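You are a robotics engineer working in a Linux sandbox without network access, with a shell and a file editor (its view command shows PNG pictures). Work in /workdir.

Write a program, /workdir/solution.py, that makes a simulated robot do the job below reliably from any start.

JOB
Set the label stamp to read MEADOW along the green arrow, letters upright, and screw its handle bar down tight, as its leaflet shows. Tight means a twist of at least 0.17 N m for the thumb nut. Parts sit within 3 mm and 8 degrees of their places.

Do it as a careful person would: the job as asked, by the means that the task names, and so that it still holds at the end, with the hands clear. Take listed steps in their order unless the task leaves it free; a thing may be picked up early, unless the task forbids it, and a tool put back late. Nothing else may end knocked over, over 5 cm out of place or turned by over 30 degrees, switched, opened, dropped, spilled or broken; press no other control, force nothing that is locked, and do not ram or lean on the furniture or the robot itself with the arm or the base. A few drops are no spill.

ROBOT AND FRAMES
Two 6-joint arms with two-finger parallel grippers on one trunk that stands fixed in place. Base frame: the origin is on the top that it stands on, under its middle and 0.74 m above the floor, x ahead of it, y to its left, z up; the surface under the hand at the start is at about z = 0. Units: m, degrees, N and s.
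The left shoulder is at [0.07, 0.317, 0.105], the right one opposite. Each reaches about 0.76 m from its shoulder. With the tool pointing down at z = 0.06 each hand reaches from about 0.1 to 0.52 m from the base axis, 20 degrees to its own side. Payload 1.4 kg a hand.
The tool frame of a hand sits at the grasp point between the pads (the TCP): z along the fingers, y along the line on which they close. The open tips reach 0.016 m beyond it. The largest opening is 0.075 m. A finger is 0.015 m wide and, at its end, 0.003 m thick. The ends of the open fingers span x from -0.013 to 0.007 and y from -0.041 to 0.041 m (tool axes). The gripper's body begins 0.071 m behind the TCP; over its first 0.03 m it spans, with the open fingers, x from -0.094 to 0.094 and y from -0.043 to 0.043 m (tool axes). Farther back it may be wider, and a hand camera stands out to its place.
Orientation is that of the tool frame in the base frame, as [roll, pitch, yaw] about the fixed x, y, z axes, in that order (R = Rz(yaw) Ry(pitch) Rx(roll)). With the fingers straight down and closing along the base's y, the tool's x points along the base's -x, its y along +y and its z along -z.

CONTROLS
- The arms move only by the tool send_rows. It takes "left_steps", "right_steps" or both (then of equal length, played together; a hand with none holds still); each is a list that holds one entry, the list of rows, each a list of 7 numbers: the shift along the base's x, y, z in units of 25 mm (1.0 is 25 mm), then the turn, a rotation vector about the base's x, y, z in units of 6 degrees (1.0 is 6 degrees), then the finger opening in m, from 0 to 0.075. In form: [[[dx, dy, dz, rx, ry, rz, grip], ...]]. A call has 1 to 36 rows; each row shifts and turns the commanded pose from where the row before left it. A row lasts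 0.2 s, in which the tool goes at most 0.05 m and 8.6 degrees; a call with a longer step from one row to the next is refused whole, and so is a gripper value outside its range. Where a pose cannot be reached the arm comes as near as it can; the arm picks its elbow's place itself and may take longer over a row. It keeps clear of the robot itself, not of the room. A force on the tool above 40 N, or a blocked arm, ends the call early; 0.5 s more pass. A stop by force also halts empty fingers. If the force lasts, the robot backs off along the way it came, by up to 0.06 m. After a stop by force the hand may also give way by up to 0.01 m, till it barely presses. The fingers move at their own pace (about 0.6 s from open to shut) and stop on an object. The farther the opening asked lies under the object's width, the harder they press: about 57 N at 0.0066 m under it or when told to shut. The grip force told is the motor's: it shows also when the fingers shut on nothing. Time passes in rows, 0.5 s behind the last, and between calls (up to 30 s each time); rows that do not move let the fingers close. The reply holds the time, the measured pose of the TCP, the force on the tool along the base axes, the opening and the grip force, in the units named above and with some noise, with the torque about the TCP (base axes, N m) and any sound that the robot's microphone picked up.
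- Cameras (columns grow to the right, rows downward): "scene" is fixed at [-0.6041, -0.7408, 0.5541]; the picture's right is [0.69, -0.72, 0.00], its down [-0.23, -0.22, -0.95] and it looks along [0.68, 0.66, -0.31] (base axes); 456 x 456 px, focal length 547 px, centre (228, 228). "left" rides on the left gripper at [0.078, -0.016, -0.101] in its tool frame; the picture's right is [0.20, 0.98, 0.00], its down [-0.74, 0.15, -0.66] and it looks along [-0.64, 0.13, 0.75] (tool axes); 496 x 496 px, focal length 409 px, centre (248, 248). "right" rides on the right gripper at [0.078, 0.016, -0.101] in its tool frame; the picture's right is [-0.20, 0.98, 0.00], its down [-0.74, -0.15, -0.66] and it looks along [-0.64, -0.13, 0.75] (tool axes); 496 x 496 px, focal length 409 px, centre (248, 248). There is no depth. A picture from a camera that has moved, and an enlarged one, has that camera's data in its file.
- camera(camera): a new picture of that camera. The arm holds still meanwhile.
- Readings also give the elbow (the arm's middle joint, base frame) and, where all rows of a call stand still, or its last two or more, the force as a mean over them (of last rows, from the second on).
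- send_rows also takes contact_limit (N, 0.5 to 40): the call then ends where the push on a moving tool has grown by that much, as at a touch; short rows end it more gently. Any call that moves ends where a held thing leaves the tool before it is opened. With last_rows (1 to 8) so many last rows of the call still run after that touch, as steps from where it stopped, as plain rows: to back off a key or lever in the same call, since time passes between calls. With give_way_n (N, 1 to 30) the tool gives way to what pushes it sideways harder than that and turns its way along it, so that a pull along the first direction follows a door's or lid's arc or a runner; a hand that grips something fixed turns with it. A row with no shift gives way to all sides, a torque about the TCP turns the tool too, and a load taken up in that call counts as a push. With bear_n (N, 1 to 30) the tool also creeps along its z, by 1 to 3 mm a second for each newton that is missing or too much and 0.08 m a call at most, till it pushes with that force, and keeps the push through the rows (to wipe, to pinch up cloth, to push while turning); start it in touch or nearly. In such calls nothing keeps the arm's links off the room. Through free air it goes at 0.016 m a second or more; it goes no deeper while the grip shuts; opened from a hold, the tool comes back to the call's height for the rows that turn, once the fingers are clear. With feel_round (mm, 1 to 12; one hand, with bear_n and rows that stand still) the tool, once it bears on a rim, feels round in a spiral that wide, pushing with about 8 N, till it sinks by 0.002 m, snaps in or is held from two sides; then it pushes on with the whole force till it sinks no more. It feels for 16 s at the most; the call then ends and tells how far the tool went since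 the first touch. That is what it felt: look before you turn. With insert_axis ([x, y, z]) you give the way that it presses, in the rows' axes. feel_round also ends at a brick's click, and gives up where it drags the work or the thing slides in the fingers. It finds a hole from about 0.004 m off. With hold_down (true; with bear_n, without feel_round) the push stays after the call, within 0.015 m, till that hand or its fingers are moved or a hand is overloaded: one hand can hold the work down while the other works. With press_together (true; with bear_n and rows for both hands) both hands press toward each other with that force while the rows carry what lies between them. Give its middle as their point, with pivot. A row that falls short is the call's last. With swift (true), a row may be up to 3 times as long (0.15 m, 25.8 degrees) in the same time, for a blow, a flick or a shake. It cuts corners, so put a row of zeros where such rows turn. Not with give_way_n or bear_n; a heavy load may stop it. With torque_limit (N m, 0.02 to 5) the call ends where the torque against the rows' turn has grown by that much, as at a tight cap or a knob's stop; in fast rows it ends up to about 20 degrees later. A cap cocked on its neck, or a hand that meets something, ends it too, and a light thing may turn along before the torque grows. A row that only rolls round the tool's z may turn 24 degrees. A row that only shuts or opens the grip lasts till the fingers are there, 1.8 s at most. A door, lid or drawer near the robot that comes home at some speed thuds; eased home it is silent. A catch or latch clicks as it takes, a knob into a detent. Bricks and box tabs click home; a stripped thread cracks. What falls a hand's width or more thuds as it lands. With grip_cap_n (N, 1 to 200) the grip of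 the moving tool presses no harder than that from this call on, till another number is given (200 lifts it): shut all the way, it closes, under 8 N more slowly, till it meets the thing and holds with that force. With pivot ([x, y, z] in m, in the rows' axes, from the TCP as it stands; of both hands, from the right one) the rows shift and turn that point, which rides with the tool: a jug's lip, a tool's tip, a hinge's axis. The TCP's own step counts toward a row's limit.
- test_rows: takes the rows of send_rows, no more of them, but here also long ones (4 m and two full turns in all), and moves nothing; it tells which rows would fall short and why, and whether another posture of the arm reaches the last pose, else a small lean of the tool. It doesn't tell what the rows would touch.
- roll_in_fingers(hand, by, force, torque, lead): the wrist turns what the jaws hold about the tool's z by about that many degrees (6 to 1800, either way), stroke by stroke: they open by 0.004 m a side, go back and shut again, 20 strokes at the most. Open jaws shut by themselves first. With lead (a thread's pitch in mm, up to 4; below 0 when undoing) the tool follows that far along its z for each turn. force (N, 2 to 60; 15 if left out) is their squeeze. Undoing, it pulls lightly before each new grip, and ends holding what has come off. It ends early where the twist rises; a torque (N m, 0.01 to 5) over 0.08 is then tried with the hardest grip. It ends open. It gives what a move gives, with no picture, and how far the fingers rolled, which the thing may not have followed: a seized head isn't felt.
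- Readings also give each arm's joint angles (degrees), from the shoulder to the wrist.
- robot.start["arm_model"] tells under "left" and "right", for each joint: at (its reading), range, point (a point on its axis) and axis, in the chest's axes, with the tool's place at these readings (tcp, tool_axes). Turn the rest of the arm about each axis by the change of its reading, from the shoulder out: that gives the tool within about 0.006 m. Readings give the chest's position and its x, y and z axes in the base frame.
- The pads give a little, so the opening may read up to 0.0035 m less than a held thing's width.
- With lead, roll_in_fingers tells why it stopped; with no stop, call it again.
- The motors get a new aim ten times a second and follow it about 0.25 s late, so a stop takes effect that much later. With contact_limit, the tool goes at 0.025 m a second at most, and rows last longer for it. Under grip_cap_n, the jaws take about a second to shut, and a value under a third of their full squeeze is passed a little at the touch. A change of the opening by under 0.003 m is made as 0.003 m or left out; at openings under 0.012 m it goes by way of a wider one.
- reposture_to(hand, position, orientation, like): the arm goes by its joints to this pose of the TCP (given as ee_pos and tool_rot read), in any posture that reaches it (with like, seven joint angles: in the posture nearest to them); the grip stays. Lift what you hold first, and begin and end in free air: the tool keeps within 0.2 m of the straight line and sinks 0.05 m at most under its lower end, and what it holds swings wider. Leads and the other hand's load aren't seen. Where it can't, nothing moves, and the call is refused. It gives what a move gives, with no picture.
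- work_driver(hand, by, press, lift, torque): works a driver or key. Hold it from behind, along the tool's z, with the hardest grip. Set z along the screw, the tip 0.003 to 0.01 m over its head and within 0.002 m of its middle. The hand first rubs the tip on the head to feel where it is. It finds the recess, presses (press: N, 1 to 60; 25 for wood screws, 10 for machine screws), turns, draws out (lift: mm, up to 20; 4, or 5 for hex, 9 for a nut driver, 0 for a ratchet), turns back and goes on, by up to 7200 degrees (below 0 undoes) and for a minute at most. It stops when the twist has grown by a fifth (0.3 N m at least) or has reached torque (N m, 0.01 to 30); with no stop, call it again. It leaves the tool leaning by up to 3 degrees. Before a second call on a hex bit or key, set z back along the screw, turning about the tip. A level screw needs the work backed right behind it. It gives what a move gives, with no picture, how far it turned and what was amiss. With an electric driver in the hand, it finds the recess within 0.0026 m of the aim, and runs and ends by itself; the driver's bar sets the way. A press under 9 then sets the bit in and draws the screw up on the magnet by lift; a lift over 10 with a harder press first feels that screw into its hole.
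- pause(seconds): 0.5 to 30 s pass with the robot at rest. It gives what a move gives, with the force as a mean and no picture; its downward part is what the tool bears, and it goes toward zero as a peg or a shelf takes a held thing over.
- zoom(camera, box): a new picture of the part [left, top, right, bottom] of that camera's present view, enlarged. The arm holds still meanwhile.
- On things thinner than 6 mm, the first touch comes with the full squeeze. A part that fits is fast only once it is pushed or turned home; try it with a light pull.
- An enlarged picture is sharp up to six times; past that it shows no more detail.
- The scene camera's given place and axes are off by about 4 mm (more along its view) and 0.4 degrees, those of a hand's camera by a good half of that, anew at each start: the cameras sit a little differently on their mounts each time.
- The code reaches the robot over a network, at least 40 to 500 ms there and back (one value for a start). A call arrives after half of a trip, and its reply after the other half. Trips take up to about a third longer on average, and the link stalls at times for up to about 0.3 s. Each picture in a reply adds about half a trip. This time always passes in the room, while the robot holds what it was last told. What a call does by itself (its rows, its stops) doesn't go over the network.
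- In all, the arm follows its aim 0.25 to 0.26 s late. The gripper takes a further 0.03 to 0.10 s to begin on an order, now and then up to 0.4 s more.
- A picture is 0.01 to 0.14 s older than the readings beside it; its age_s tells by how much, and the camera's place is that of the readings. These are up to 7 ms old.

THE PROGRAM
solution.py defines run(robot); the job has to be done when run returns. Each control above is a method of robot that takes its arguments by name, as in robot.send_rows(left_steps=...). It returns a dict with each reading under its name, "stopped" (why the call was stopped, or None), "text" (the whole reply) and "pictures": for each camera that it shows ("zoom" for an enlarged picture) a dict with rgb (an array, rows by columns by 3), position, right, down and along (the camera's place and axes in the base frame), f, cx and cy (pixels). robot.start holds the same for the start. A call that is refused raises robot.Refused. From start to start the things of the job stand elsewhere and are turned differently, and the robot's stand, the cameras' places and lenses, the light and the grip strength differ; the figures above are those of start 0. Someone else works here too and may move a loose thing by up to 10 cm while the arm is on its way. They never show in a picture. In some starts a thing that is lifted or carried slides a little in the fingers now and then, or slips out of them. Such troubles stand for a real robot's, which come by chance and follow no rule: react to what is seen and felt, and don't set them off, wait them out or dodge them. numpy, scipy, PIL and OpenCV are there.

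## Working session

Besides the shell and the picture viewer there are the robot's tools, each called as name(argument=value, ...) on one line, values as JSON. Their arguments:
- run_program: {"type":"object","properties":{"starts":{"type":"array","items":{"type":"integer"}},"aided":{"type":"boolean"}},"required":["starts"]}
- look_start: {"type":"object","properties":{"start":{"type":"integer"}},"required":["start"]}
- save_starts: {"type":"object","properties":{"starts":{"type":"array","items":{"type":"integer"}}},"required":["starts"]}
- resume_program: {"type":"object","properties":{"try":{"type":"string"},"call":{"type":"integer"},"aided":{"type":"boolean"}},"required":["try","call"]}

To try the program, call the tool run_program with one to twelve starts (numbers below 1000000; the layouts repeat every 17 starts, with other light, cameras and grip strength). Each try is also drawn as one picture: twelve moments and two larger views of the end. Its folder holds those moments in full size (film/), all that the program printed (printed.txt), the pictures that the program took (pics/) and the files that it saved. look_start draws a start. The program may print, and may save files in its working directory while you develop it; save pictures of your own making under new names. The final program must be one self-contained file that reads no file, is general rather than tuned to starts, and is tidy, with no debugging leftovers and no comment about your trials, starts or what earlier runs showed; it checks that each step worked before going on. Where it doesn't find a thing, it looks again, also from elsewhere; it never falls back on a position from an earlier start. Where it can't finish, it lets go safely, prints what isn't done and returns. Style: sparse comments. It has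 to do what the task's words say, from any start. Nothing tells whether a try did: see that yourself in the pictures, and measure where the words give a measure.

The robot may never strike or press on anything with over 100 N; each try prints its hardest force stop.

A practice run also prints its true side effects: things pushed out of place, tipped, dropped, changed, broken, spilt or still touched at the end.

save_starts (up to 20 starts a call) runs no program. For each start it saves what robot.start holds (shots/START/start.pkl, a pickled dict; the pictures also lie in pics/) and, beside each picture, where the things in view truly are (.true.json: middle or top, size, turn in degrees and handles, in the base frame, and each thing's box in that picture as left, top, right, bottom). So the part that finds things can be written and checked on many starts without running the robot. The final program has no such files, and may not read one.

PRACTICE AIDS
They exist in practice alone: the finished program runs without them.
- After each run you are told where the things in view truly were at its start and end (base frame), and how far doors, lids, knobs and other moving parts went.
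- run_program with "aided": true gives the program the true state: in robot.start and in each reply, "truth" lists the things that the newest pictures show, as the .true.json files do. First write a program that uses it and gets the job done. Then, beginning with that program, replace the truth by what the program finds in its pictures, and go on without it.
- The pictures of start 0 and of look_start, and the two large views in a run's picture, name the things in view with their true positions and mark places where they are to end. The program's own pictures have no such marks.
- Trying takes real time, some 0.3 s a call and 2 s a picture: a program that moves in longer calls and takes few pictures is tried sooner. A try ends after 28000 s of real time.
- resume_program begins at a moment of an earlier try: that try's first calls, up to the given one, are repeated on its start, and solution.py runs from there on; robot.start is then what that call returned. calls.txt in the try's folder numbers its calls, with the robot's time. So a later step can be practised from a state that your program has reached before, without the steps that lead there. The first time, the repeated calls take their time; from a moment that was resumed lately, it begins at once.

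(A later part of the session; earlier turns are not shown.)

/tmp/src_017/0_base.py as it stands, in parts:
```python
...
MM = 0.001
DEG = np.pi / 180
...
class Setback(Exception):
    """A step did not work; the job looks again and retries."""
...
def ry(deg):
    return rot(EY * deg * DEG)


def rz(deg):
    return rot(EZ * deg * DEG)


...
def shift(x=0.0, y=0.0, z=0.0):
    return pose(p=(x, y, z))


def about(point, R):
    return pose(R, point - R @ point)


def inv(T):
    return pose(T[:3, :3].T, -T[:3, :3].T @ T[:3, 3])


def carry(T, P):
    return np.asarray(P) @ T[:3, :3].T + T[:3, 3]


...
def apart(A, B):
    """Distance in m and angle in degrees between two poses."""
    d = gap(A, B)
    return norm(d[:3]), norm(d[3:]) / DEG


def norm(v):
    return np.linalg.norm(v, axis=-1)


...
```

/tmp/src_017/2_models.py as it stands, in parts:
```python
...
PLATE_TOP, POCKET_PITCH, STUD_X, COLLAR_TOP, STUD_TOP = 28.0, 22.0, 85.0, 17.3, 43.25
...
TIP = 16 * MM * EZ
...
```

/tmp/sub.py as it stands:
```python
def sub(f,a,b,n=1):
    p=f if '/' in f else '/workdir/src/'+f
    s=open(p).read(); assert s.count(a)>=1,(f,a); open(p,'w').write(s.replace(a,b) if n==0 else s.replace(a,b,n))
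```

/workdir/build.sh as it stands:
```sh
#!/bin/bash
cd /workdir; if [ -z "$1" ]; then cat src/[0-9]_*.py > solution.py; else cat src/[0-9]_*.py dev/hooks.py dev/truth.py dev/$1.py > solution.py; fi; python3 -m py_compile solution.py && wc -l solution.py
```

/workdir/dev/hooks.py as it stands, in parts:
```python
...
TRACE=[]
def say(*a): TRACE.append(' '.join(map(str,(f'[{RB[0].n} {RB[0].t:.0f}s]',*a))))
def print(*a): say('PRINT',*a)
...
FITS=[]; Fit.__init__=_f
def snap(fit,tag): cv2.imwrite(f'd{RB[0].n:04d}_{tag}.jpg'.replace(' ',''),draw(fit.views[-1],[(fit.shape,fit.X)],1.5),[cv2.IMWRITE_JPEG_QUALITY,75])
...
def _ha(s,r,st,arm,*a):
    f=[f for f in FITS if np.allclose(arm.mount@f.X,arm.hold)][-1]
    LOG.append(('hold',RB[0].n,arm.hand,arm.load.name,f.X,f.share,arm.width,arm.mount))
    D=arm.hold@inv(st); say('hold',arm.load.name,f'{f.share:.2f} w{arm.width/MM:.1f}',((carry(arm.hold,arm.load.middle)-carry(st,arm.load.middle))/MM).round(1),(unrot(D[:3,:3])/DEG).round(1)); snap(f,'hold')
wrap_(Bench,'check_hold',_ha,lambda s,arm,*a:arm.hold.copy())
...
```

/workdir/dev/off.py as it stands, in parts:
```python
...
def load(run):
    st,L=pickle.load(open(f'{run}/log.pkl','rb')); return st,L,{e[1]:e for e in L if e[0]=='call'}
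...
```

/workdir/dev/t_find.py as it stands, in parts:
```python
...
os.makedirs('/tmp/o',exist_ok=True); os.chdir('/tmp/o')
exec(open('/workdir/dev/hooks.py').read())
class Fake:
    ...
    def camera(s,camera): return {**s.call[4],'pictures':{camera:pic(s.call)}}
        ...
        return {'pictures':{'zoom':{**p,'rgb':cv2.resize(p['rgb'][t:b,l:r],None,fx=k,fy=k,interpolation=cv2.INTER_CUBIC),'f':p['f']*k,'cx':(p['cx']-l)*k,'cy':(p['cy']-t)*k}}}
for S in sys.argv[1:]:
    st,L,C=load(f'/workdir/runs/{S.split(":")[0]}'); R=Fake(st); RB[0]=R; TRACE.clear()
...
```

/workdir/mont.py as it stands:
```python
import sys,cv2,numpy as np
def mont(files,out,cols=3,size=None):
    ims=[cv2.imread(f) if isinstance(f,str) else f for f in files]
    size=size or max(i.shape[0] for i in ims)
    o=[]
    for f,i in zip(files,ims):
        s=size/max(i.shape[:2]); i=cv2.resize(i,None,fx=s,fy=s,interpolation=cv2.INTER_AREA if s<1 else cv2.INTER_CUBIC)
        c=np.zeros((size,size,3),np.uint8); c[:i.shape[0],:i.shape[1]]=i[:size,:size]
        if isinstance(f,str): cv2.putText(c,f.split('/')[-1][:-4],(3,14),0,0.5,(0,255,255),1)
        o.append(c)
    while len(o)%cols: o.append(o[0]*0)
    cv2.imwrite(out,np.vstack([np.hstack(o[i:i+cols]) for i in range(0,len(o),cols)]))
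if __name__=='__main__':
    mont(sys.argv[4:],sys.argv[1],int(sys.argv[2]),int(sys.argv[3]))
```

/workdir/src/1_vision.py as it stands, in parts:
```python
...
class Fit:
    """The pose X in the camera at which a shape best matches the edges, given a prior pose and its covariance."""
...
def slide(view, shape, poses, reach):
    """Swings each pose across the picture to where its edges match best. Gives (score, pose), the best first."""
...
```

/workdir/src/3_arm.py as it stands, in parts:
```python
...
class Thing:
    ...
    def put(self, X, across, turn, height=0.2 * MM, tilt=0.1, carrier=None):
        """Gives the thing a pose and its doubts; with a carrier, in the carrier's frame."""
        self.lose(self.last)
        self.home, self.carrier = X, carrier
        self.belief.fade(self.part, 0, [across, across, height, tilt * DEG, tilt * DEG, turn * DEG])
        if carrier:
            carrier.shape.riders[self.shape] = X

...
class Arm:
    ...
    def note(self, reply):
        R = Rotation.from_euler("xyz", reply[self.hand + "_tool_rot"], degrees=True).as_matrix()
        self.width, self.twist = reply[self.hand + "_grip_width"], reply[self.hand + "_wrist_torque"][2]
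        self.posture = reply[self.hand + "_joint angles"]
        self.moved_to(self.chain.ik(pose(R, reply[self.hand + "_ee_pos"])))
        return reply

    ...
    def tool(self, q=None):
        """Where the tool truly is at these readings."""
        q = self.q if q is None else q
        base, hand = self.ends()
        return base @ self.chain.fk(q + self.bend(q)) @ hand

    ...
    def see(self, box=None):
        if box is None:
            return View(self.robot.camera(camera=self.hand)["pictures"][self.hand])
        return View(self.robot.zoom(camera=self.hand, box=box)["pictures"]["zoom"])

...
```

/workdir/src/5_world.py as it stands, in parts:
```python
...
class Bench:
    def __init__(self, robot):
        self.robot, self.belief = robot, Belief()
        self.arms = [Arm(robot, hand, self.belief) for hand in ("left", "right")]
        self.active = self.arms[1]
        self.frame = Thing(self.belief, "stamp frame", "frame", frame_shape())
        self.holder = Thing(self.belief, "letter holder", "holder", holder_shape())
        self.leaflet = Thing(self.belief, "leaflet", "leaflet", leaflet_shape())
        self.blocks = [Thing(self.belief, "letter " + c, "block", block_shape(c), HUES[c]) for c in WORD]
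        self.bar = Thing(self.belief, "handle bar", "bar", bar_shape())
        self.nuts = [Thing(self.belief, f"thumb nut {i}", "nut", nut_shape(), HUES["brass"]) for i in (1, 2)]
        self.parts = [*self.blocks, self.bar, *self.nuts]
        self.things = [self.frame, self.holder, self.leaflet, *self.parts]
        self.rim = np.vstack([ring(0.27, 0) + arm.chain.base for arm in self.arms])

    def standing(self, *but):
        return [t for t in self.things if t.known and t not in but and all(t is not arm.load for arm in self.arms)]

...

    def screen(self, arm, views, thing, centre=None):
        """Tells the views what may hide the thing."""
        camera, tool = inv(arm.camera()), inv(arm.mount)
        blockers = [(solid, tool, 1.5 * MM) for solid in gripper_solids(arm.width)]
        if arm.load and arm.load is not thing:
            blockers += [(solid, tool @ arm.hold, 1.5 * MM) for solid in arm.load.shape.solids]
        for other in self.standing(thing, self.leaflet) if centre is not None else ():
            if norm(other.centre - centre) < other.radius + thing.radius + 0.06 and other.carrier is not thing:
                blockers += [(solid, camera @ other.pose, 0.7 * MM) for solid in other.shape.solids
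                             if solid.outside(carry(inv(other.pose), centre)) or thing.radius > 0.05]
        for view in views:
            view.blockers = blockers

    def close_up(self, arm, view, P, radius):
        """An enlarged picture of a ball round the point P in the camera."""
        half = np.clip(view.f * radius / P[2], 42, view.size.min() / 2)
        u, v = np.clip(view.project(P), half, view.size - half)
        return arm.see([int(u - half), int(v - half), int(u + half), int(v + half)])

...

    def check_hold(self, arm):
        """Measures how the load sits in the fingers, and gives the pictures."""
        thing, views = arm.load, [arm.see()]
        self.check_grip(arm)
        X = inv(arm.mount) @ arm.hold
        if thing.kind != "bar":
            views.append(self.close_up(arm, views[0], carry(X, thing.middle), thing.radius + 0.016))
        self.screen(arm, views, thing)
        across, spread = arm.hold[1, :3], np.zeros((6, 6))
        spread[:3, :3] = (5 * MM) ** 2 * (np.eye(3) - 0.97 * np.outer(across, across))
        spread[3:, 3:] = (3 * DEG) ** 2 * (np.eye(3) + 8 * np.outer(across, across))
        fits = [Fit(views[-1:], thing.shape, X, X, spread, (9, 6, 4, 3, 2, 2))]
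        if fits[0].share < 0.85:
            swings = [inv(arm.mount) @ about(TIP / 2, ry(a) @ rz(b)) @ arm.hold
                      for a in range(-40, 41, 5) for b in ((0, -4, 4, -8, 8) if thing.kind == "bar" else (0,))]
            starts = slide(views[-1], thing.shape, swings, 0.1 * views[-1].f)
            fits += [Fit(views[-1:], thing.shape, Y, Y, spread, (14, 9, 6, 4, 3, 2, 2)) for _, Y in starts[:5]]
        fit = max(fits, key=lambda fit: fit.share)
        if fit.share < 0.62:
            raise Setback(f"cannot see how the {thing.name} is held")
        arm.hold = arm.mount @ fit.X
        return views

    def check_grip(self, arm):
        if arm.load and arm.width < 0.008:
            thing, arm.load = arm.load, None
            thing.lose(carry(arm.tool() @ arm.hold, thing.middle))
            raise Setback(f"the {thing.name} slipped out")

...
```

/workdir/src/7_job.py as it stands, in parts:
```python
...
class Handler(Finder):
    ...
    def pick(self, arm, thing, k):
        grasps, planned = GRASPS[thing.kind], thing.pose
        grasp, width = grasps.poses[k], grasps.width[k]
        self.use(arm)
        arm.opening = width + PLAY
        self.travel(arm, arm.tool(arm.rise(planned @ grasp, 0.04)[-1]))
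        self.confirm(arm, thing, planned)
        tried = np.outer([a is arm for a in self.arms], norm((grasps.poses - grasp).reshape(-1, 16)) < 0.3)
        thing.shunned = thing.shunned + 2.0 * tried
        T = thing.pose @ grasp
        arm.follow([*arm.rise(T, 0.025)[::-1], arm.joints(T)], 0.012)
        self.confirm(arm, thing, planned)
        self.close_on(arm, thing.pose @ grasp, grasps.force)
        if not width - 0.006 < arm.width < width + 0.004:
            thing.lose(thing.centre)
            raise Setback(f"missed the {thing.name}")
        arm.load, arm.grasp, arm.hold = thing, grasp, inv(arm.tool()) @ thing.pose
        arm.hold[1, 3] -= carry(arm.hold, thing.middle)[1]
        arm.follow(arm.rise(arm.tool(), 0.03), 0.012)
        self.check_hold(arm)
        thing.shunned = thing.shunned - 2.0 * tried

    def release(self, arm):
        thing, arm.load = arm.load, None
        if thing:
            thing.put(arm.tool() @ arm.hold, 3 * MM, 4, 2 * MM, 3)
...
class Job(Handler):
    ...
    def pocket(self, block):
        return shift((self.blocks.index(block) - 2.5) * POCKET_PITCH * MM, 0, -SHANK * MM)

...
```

```bash
cd /workdir; cat > dev/stat.py <<'E'
import sys,re,pickle,numpy as np,glob
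for run in sorted(sum((glob.glob('/workdir/runs/'+a) for a in sys.argv[1:]),[])):
    try: T=open(run+'/trace.txt').read().split('\n')
    except FileNotFoundError: continue
    push=[(l.split()[0][1:],float(l.split()[4]),int(l.split()[6])) for l in T if ' push z' in l]
    st=[(l.split()[0][1:],l.split('->')[1]) for l in T if 'settle 7' in l]
    bad=[(n,e) for n,e in st if np.linalg.norm(np.fromstring(e.strip(' []'),sep=' ')[:2])>1.6]
    S,L=pickle.load(open(run+'/log.pkl','rb'))
    F=sorted(((round(np.linalg.norm(e[4][h+'_contact_force'])),e[1]) for e in L if e[0]=='call' for h in('left','right') if h+'_contact_force' in e[4]),reverse=True)[:4]
    holds=[(l.split()[0][1:],l.split('hold ')[1]) for l in T if '] hold ' in l and (np.abs(np.fromstring(' '.join(re.findall(r'\[([^\]]*)\]',l)[1:]),sep=' '))>[2.5,2.5,2.5,4,4,4]).any()]
    print(run[-11:],'wiggles',[p for p in push if p[2]>3],'stuck',len(st),bad,'F',F); [print('    hold',*h) for h in holds]
E
python3 dev/stat.py '020_*'; grep -v "noid\|PRINT" runs/020_start37/trace.txt | cut -c1-150 | awk -F'[][ ]' '$2>=398 && $2<=432' | grep -v "see . stamp\|see . letter"
```

```text
020_start37 wiggles [] stuck 2 [] F [(10, 643), (10, 158), (9, 194), (7, 313)]
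    hold 196 letter A 0.77 w23.2 [ 2.5  0.  -2.8] [-1.   2.2  0.1]
    hold 315 letter O 0.68 w23.2 [19.6  1.1 -1.3] [-2.3 42.4 -1.3]
    hold 347 letter W 0.74 w23.2 [-5.4  0.4  6.7] [ 0.5 -2.4 -0.1]
020_start41 wiggles [] stuck 3 [('160', ' [-1.7  2.4 -6.8  1.1  0.8 -0.1]'), ('360', ' [-1.5 -1.6 -2.4 -0.4  0.7 -0.1]')] F [(10, 319), (7, 122), (7, 88), (6, 684)]
    hold 124 letter M 0.80 w23.2 [ 3.1  0.  -3.4] [-1.2  2.1 -0.4]
    hold 206 letter A 0.79 w23.2 [ 3.5 -0.2 -4.7] [-0.8  1.6 -0.1]
    hold 244 letter D 0.70 w23.2 [12.9  2.1  0.2] [-2.3 43.4 -2.4]
020_start43 wiggles [] stuck 3 [('504', ' [-2.1 -0.5 -5.   0.   0.2 -0. ]')] F [(11, 579), (8, 531), (8, 413), (7, 821)]
    hold 415 letter D 0.86 w23.2 [-8.9 -1.1  6.6] [ -1.7 -12.3  -0.8]
    hold 515 letter W 0.83 w23.2 [ -2.7   3.9 -14.5] [ 0.8 22.7  0. ]
    hold 521 letter W 0.67 w23.2 [ 9.9 -2.4  5.5] [ 1.9 25.8  2.1]
    hold 528 letter W 0.62 w23.2 [-3.3 -1.3  8.4] [ -1.1 -27.3  -1.4]
020_start44 wiggles [] stuck 1 [('330', ' [-1.7 -2.  -6.5 -0.7  0.5  0. ]')] F [(7, 299), (6, 587), (6, 379), (6, 230)]
    hold 232 letter D 0.74 w23.2 [18.2  0.8  0.3] [-1.9 41.2 -0.8]
020_start49 wiggles [] stuck 2 [] F [(9, 289), (7, 446), (7, 419), (6, 622)]
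    hold 255 letter A 0.72 w23.1 [16.5 -1.   1.7] [ 1.1 46.9  1.1]
    hold 291 letter D 0.69 w23.1 [13.4  1.3 -2.1] [-2.3 42.5 -2.2]
020_start50 wiggles [] stuck 5 [('101', ' [-1.8  0.3 -5.5  0.4  0.3  0.1]'), ('259', ' [ 0.9  2.8 -4.5  0.1 -0.   0.1]'), ('308', ' [-1.   1.7 -6.3  0.6  0.4 -0.1]'), ('317', ' [-0.9  1.9 -6.4  0.7  0.4 -0.2]')] F [(11, 110), (10, 275), (9, 185), (7, 374)]
    hold 213 letter D 1.00 w23.3 [ 0.6 -0.1  3. ] [ 0.5 -0.   0.1]
    hold 251 letter O 1.00 w22.9 [ 0.7 -0.1  3. ] [ 0.3 -1.7  0.1]
[400 659s] see r handle bar ok 1.00 n195 [-0.1 -0.3 -0.4  0.4 -0.1  0.1]
[400 659s] SITS handle bar True [-0.1 -0.3 -0.4  0.4 -0.1  0.1]
[400 659s] STEP set_nut thumb nut 1
[402 659s] PLAN thumb nut 1 right at [ 0.43 -0.12  0.01] up [ 0. -0.  1.] head 82 lean 0 goal 1.5s
[406 671s] see r thumb nut 1 ok 0.94 n94 [-0.4 -1.9 -0.4  0.  -0.1  4.1]
[408 674s] see r thumb nut 1 ok 0.94 n94 [-0.  -0.1  0.2 -0.1 -0.   1.4]
[408 674s] settle 0 moves [ 0.2 -0.  -1.7 -0.2 -0.   0.4] -> [ 0.2 -0.  -1.7 -0.2 -0.   0.4]
[410 679s] STOPPED send_rows stopped in row 6 (right hand): the held thing left the tool; the commanded pose is now the measured one
[410 679s] SETBACK the right arm stopped in row 6 (right hand): the held thing left the tool; the commanded pose is now the measured one
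[410 679s] STEP free_hands
[411 681s] SETBACK the thumb nut 1 slipped out
[414 686s] STEP set_nut thumb nut 1
[415 686s] sightfail r letter holder 0.00 n0
[415 686s] see r thumb nut 2 ok 1.00 n101 [-0.4  0.  -0.4  0.2  0.1  0. ]
[416 686s] see r thumb nut 2 FAIL 0.95 n94 [ -27.1 -155.4    1.2   -0.5   -0.9    0. ]
[416 686s] see r thumb nut 1 ok 0.95 n94 [ 0.1 -0.1  1.  -0.5 -0.9 -0. ]
[416 686s] ADOPT thumb nut 1 True [ 0.43 -0.11  0.01] [0. 0. 1.] 3
[418 686s] PLAN thumb nut 1 right at [ 0.43 -0.11  0.01] up [0. 0. 1.] head -72 lean 0 goal 1.4s
[422 698s] see r thumb nut 1 ok 0.96 n93 [-0.7  0.5 -0.3 -0.1  0.1  2.5]
[424 701s] see r thumb nut 1 ok 0.95 n94 [ 0.3  0.9  0.4  0.2 -0.1  5.3]
[426 705s] settle 2 moves [ 0.5  0.5 -0.5 -0.2 -0.   1.7] -> [-0.1 -0.1 -0.1  0.2  0.6 -0.1]
[430 710s] hold thumb nut 1 0.94 w23.7 [-0.4 -0.1 -0.2] [-0.3  0.1  0. ]
```

```bash
cd /workdir; grep -v "noid\|PRINT" runs/020_start43/trace.txt | cut -c1-150 | awk -F'[][ ]' '$2>=496 && $2<=535' | grep -v "see . stamp"; python3 -c "
from mont import mont
R='runs/020_start'
mont([R+f+'_hold.jpg' for f in ('37/d0315','37/d0347','41/d0244','41/d0206','43/d0415','43/d0515','43/d0521','43/d0528','49/d0255')],'m1.png',3,480)"
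```

```text
[496 894s] hold letter W 0.99 w23.2 [ 0.1 -0.  -0.1] [ 0.1 -0.   0.1]
[504 908s] settle 7 moves [ 0.3 -0.3 -4.7  0.1 -0.2 -0.3] -> [-2.1 -0.5 -5.   0.   0.2 -0. ]
[506 908s] hold letter W 0.97 w23.2 [ 0.   0.  -0.1] [-0. -0.  0.]
[510 915s] settle 4 moves [-1.9 -0.7 -4.9 -0.1  0.1  0. ] -> [-1.2  0.1 -4.6  0.  -0.1 -0. ]
[512 915s] hold letter W 0.97 w23.2 [-0.1 -0.   0.1] [0.  0.  0.1]
[512 915s] settle 0 moves [-1.  -0.3 -4.6  0.  -0.1 -0.1] -> [-1.  -0.3 -4.6  0.  -0.1 -0.1]
[515 920s] hold letter W 0.83 w23.2 [ -2.7   3.9 -14.5] [ 0.8 22.7  0. ]
[515 920s] push z -1.8 calls 3 None
[521 928s] hold letter W 0.67 w23.2 [ 9.9 -2.4  5.5] [ 1.9 25.8  2.1]
[521 928s] SETBACK the letter W has slid in the fingers
[521 928s] STEP free_hands
[528 942s] hold letter W 0.62 w23.2 [-3.3 -1.3  8.4] [ -1.1 -27.3  -1.4]
[533 956s] see r letter W ok 0.87 n76 [ 1.   0.2 14.8 -0.1  0.1 -0.4]
[533 956s] STEP set_letter letter W
[535 956s] PLAN letter W right at [ 0.42 -0.18  0.01] up [1. 0. 0.] head -90 lean -40 ('stop', array([ 0.42, -0.17]), array([0., 0., 1.])) 4.9s
```

View /workdir/m1.png

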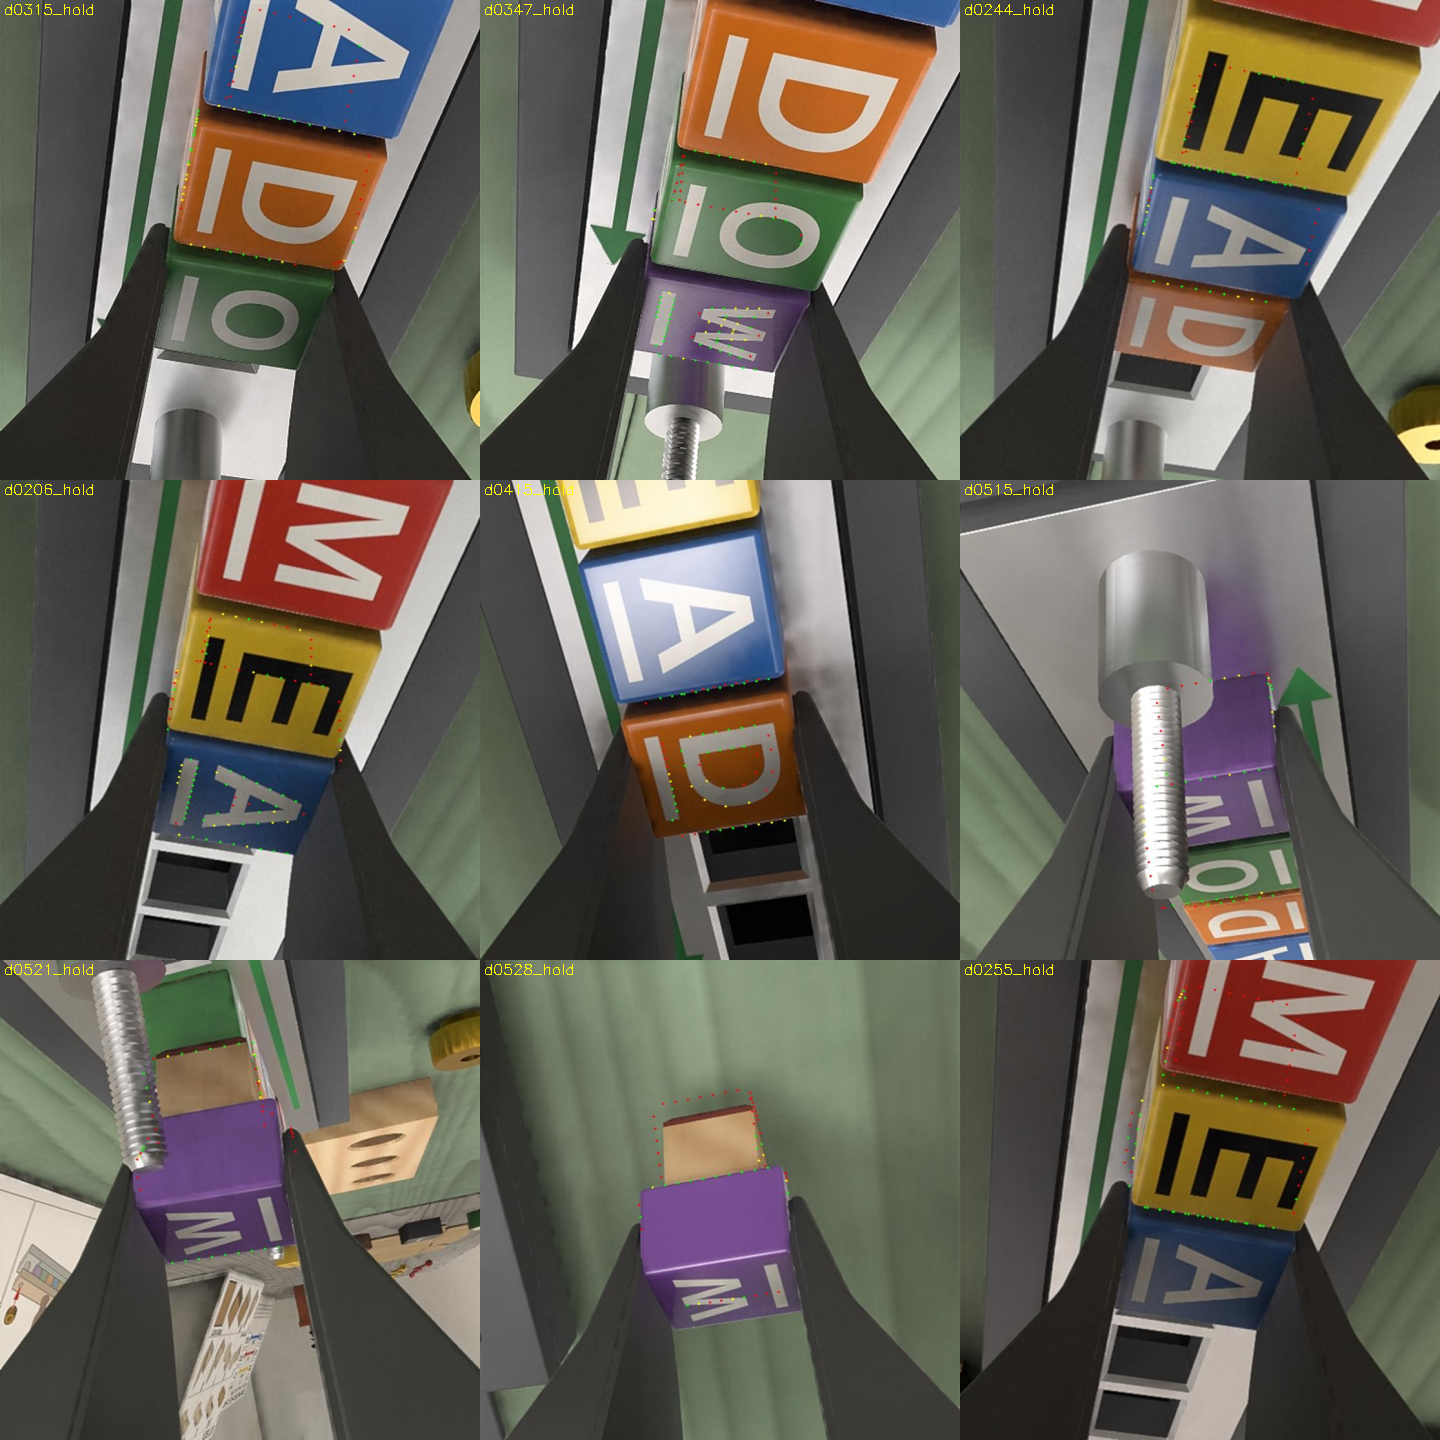

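```bash
cd /workdir; cat > /tmp/p3.py <<'E'
exec(open('/tmp/sub.py').read())
s=open('src/5_world.py').read()
a=s.index('    def check_hold'); b=s.index('    def check_grip')
s=s[:a]+'''    def check_hold(self, arm, sure=True):
        """Measures how the load sits in the fingers, and gives the pictures."""
        thing, views = arm.load, [arm.see()]
        self.check_grip(arm)
        X = inv(arm.mount) @ arm.hold
        if thing.kind != "bar":
            views.append(self.close_up(arm, views[0], carry(X, thing.middle), thing.radius + 0.016))
        self.screen(arm, views, thing, carry(arm.tool() @ arm.hold, thing.middle))
        across, spread = arm.hold[1, :3], np.zeros((6, 6))
        spread[:3, :3] = (5 * MM) ** 2 * (np.eye(3) - 0.97 * np.outer(across, across))
        spread[3:, 3:] = (3 * DEG) ** 2 * (np.eye(3) + 8 * np.outer(across, across))

        def worth(fit):
            distance, angle = apart(X, fit.X)
            return fit.share - 0.18 * (distance > 3 * MM or angle > 5) - 0.2 * (fit.count < 30)

        fits = [Fit(views[-1:], thing.shape, X, X, spread, reaches) for reaches in ((3, 2, 2), (9, 6, 4, 3, 2, 2))]
        if max(fit.share for fit in fits) < 0.88:
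            swings = [inv(arm.mount) @ about(TIP / 2, ry(a) @ rz(b)) @ arm.hold
                      for a in range(-40, 41, 5) for b in ((0, -4, 4, -8, 8) if thing.kind == "bar" else (0,))]
            starts = slide(views[-1], thing.shape, swings, 0.1 * views[-1].f)
            fits += [Fit(views[-1:], thing.shape, Y, Y, spread, (14, 9, 6, 4, 3, 2, 2)) for _, Y in starts[:5]]
        fit = max(fits, key=worth)
        if worth(fit) > 0.62:
            arm.hold = arm.mount @ fit.X
        elif sure:
            raise Setback(f"cannot see how the {thing.name} is held")
        return views

'''+s[b:]
open('src/5_world.py','w').write(s)
sub('5_world.py','def screen(self, arm, views, thing, centre=None):','def screen(self, arm, views, thing, centre):')
sub('5_world.py','self.standing(thing, self.leaflet) if centre is not None else ():','self.standing(thing, self.leaflet):')
sub('7_job.py','''        try:
            self.check_hold(arm)
        except Setback:
            if sure or not arm.load:
                raise
''','''        self.check_hold(arm, sure)
''')
sub('7_job.py','''        self.check_hold(arm)
        return (inv(self''','''        self.check_hold(arm, False)
        return (inv(self''')
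sub('dev/hooks.py','''    f=[f for f in FITS if np.allclose(arm.mount@f.X,arm.hold)][-1]
''','''    f=[f for f in FITS if np.allclose(arm.mount@f.X,arm.hold) and f.views[0] is r[-1]]
    if not f: say('hold-unseen',[round(x.share,2) for x in FITS[-7:]]); snap(FITS[-7:][0],'hold_UNSEEN'); return
    f=f[-1]
''')
sub('dev/hooks.py',"f'{f.share:.2f} w","f'{f.share:.2f} n{f.count:.0f} w")
E
python3 /tmp/p3.py; cat > dev/t_hold.py <<'E'
exec(open('/workdir/dev/t_find.py').read().split('for S in sys')[0])
for S in sys.argv[1:]:
    st,L,C=load(f'/workdir/runs/{S}'); R=Fake(st); RB[0]=R; TRACE.clear()
    pushes=[int(l.split()[0][1:]) for l in open(f'/workdir/runs/{S}/trace.txt') if ' push z' in l]
    for n in pushes:
        job=Job(R); A={a.hand:a for a in job.arms}
        for e in L:
            if e[0]=='mount': A[e[1]].mount=e[2]
        H=[e for e in L if e[0]=='hold' and e[1]<n][-1]; F=[e for e in L if e[0]=='learn' and e[1]<n and e[3]=='stamp frame' and e[10]][-1]
        arm=A[F[2]]; thing=[t for t in job.things if t.name==H[3]][0]
        arm.q=F[5]; arm.width=H[6]; job.frame.put(arm.camera()@F[7],.5*MM,.3)
        k=job.parts.index(thing)
        for b in job.blocks[:k]: b.put(job.pocket(b),.2*MM,.2,carrier=job.frame)
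        if k>6: job.bar.put(shift(z=COLLAR_TOP*MM),.2*MM,.2,carrier=job.frame)
        m=n-(thing.kind!='bar'); arm.note(C[m-1][4]); R.call,R.zooms,R.n=C[m],[C[n]]*(m!=n),n
        arm.load,arm.hold=thing,arm.mount@H[4]
        job.check_hold(arm,False)
    builtins.print(S); builtins.print('\n'.join(l for l in TRACE if 'hold' in l))
E
python3 dev/t_hold.py 020_start37 020_start41 020_start43 020_start44 020_start49
```

```text
020_start37
[125 0s] hold letter M 1.00 n82 w23.2 [-0.1  0.1  0. ] [-0.2 -0.3 -0. ]
[160 0s] hold letter E 1.00 n69 w23.4 [-0.  -0.  -0.1] [ 0.2 -0.4 -0.1]
[196 0s] hold letter A 1.00 n50 w23.2 [ 0.1  0.  -0. ] [-0.   0.4  0.1]
[254 0s] hold letter D 1.00 n52 w23.2 [-0.1 -0.   0. ] [ 0.  -0.2  0.1]
[315 0s] hold letter O 1.00 n54 w23.2 [ 0.4 -0.  -0.4] [-0.1  0.4  0.2]
[347 0s] hold letter W 1.00 n67 w23.2 [-0.3  0.1  0.4] [-0.2 -0.2 -0.2]
[397 0s] hold handle bar 0.99 n158 w28.5 [ 0.  -0.1 -0.1] [ 0.3 -0.1 -0.1]
[461 0s] hold thumb nut 1 1.00 n62 w23.4 [ 0.1  0.  -0.1] [ 0.1 -0.1  0. ]
[645 0s] hold thumb nut 2 0.97 n64 w24.0 [-0.  0. -0.] [-0.3  0.2  0. ]
020_start41
[124 0s] hold letter M 1.00 n82 w23.2 [-0.   0.  -0.1] [-0.1 -0.3  0.1]
[168 0s] hold letter E 1.00 n63 w23.2 [ 0.2 -0.1 -0.2] [ 0.1  0.2 -0.2]
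[206 0s] hold letter A 0.98 n53 w23.2 [-0.2  0.1 -0.8] [-0.  -1.2  0.1]
[244 0s] hold letter D 1.00 n53 w23.2 [-0.1  0.   0.1] [-0.1 -0.1 -0.2]
[288 0s] hold letter O 1.00 n75 w23.2 [ 0.   0.  -0.2] [ 0.1 -0.2 -0. ]
[321 0s] hold letter W 1.00 n64 w23.2 [-0.2 -0.1  0.2] [ 0.1 -0.  -0.1]
[365 0s] hold handle bar 1.00 n157 w28.5 [ 0.1 -0.  -0.1] [ 0.3 -0.3  0. ]
[394 0s] hold thumb nut 1 0.98 n64 w23.9 [ 0.   0.  -0.2] [ 0.3 -0.1  0. ]
[561 0s] hold thumb nut 2 0.97 n62 w23.6 [ 0.   0.  -0.1] [-0.1 -0.6  0. ]
020_start43
[286 0s] hold letter M 1.00 n54 w23.2 [-0.2  0.1  0.2] [-0.1 -0.   0.1]
[325 0s] hold letter E 1.00 n62 w23.2 [-0.1  0.1  0.1] [-0.2 -0.1 -0.2]
[378 0s] hold letter A 1.00 n46 w23.2 [ 0.1 -0.1 -0.2] [ 0.2 -0.  -0.2]
[415 0s] hold letter D 0.98 n66 w23.2 [-0.3  0.  -0.1] [-0.2 -0.8 -0.1]
[475 0s] hold letter O 1.00 n63 w23.2 [ 0.1  0.1 -0.3] [-0.1  0.  -0.1]
[515 0s] hold letter W 0.89 n56 w23.2 [ 0.3 -0.  -0.5] [ 0.2 -0.5 -0.2]
[581 0s] hold letter W 1.00 n66 w23.2 [ 0.1  0.  -0.1] [-0.1  0.2  0.2]
[620 0s] hold handle bar 0.99 n155 w28.5 [ 0.1  0.  -0.1] [-0. -0. -0.]
[647 0s] hold thumb nut 1 0.99 n62 w23.6 [ 0.   0.  -0.2] [ 0.3  0.5 -0. ]
[823 0s] hold thumb nut 2 0.98 n62 w23.6 [ 0.   0.  -0.2] [-0.1 -0.1 -0. ]
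020_start44
[125 0s] hold letter M 1.00 n70 w23.2 [-0.3  0.1  0.4] [-0.2  0.1  0.2]
[159 0s] hold letter E 1.00 n64 w23.2 [-0.  -0.1 -0.2] [ 0.1 -0.4 -0. ]
[194 0s] hold letter A 1.00 n71 w23.2 [-0.   0.  -0.1] [-0.1 -0.2 -0.2]
[232 0s] hold letter D 1.00 n57 w23.2 [ 0.1  0.  -0.1] [-0.1  0.1  0.1]
[269 0s] hold letter O 1.00 n67 w23.2 [-0.2 -0.1  0.2] [ 0.2 -0.2 -0.1]
[342 0s] hold letter W 0.98 n56 w23.2 [-0. -0.  0.] [ 0.   0.  -0.1]
[380 0s] hold handle bar 0.98 n158 w28.4 [-0.  -0.  -0.1] [ 0.4 -0.   0. ]
[412 0s] hold thumb nut 1 0.98 n64 w24.1 [ 0.1  0.  -0.2] [-0.1  0.1  0. ]
[589 0s] hold thumb nut 2 1.00 n62 w23.8 [ 0.2  0.  -0.4] [-0.4  0.3 -0. ]
020_start49
[125 0s] hold letter M 1.00 n65 w23.1 [-0.   0.1 -0. ] [-0.2 -0.2  0. ]
[223 0s] hold letter E 1.00 n60 w23.1 [ 0.2 -0.1 -0.2] [ 0.1  0.2 -0.2]
[255 0s] hold letter A 1.00 n50 w23.1 [ 0.3 -0.  -0.2] [-0.1  0.4  0. ]
[291 0s] hold letter D 0.98 n50 w23.1 [ 0.1 -0.1 -0.1] [ 0.1 -0.1 -0.4]
[348 0s] hold letter O 1.00 n60 w23.1 [ 0.3  0.1 -0.6] [-0.  -0.2  0.1]
[385 0s] hold letter W 1.00 n58 w23.1 [ 0.2  0.  -0.4] [ 0.1 -0.4  0. ]
[420 0s] hold handle bar 0.99 n164 w28.6 [ 0.1 -0.1 -0.1] [ 0.4 -0.1 -0. ]
[448 0s] hold thumb nut 1 0.98 n62 w23.5 [-0.1 -0.  -0.1] [-0.3  0.1  0. ]
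[624 0s] hold thumb nut 2 0.97 n61 w23.5 [ 0.   0.  -0.1] [-0.3  0.3  0. ]
```

```bash
cd /workdir && ./build.sh x6 && wc -l solution.py src/*.py && python3 -c "import ast;ast.parse(open('solution.py').read())" && ls runs | tail -20
```

```text
1906 solution.py
  1906 solution.py
   150 src/0_base.py
   209 src/1_vision.py
   150 src/2_models.py
   323 src/3_arm.py
   103 src/4_plan.py
   174 src/5_world.py
   277 src/6_find.py
   387 src/7_job.py
  3679 total
016_start5
017_start17
017_start21
017_start25
017_start29
017_start5
018_start25
019_start17
020_start35
020_start36
020_start37
020_start40
020_start41
020_start42
020_start43
020_start44
020_start45
020_start47
020_start49
020_start50
```

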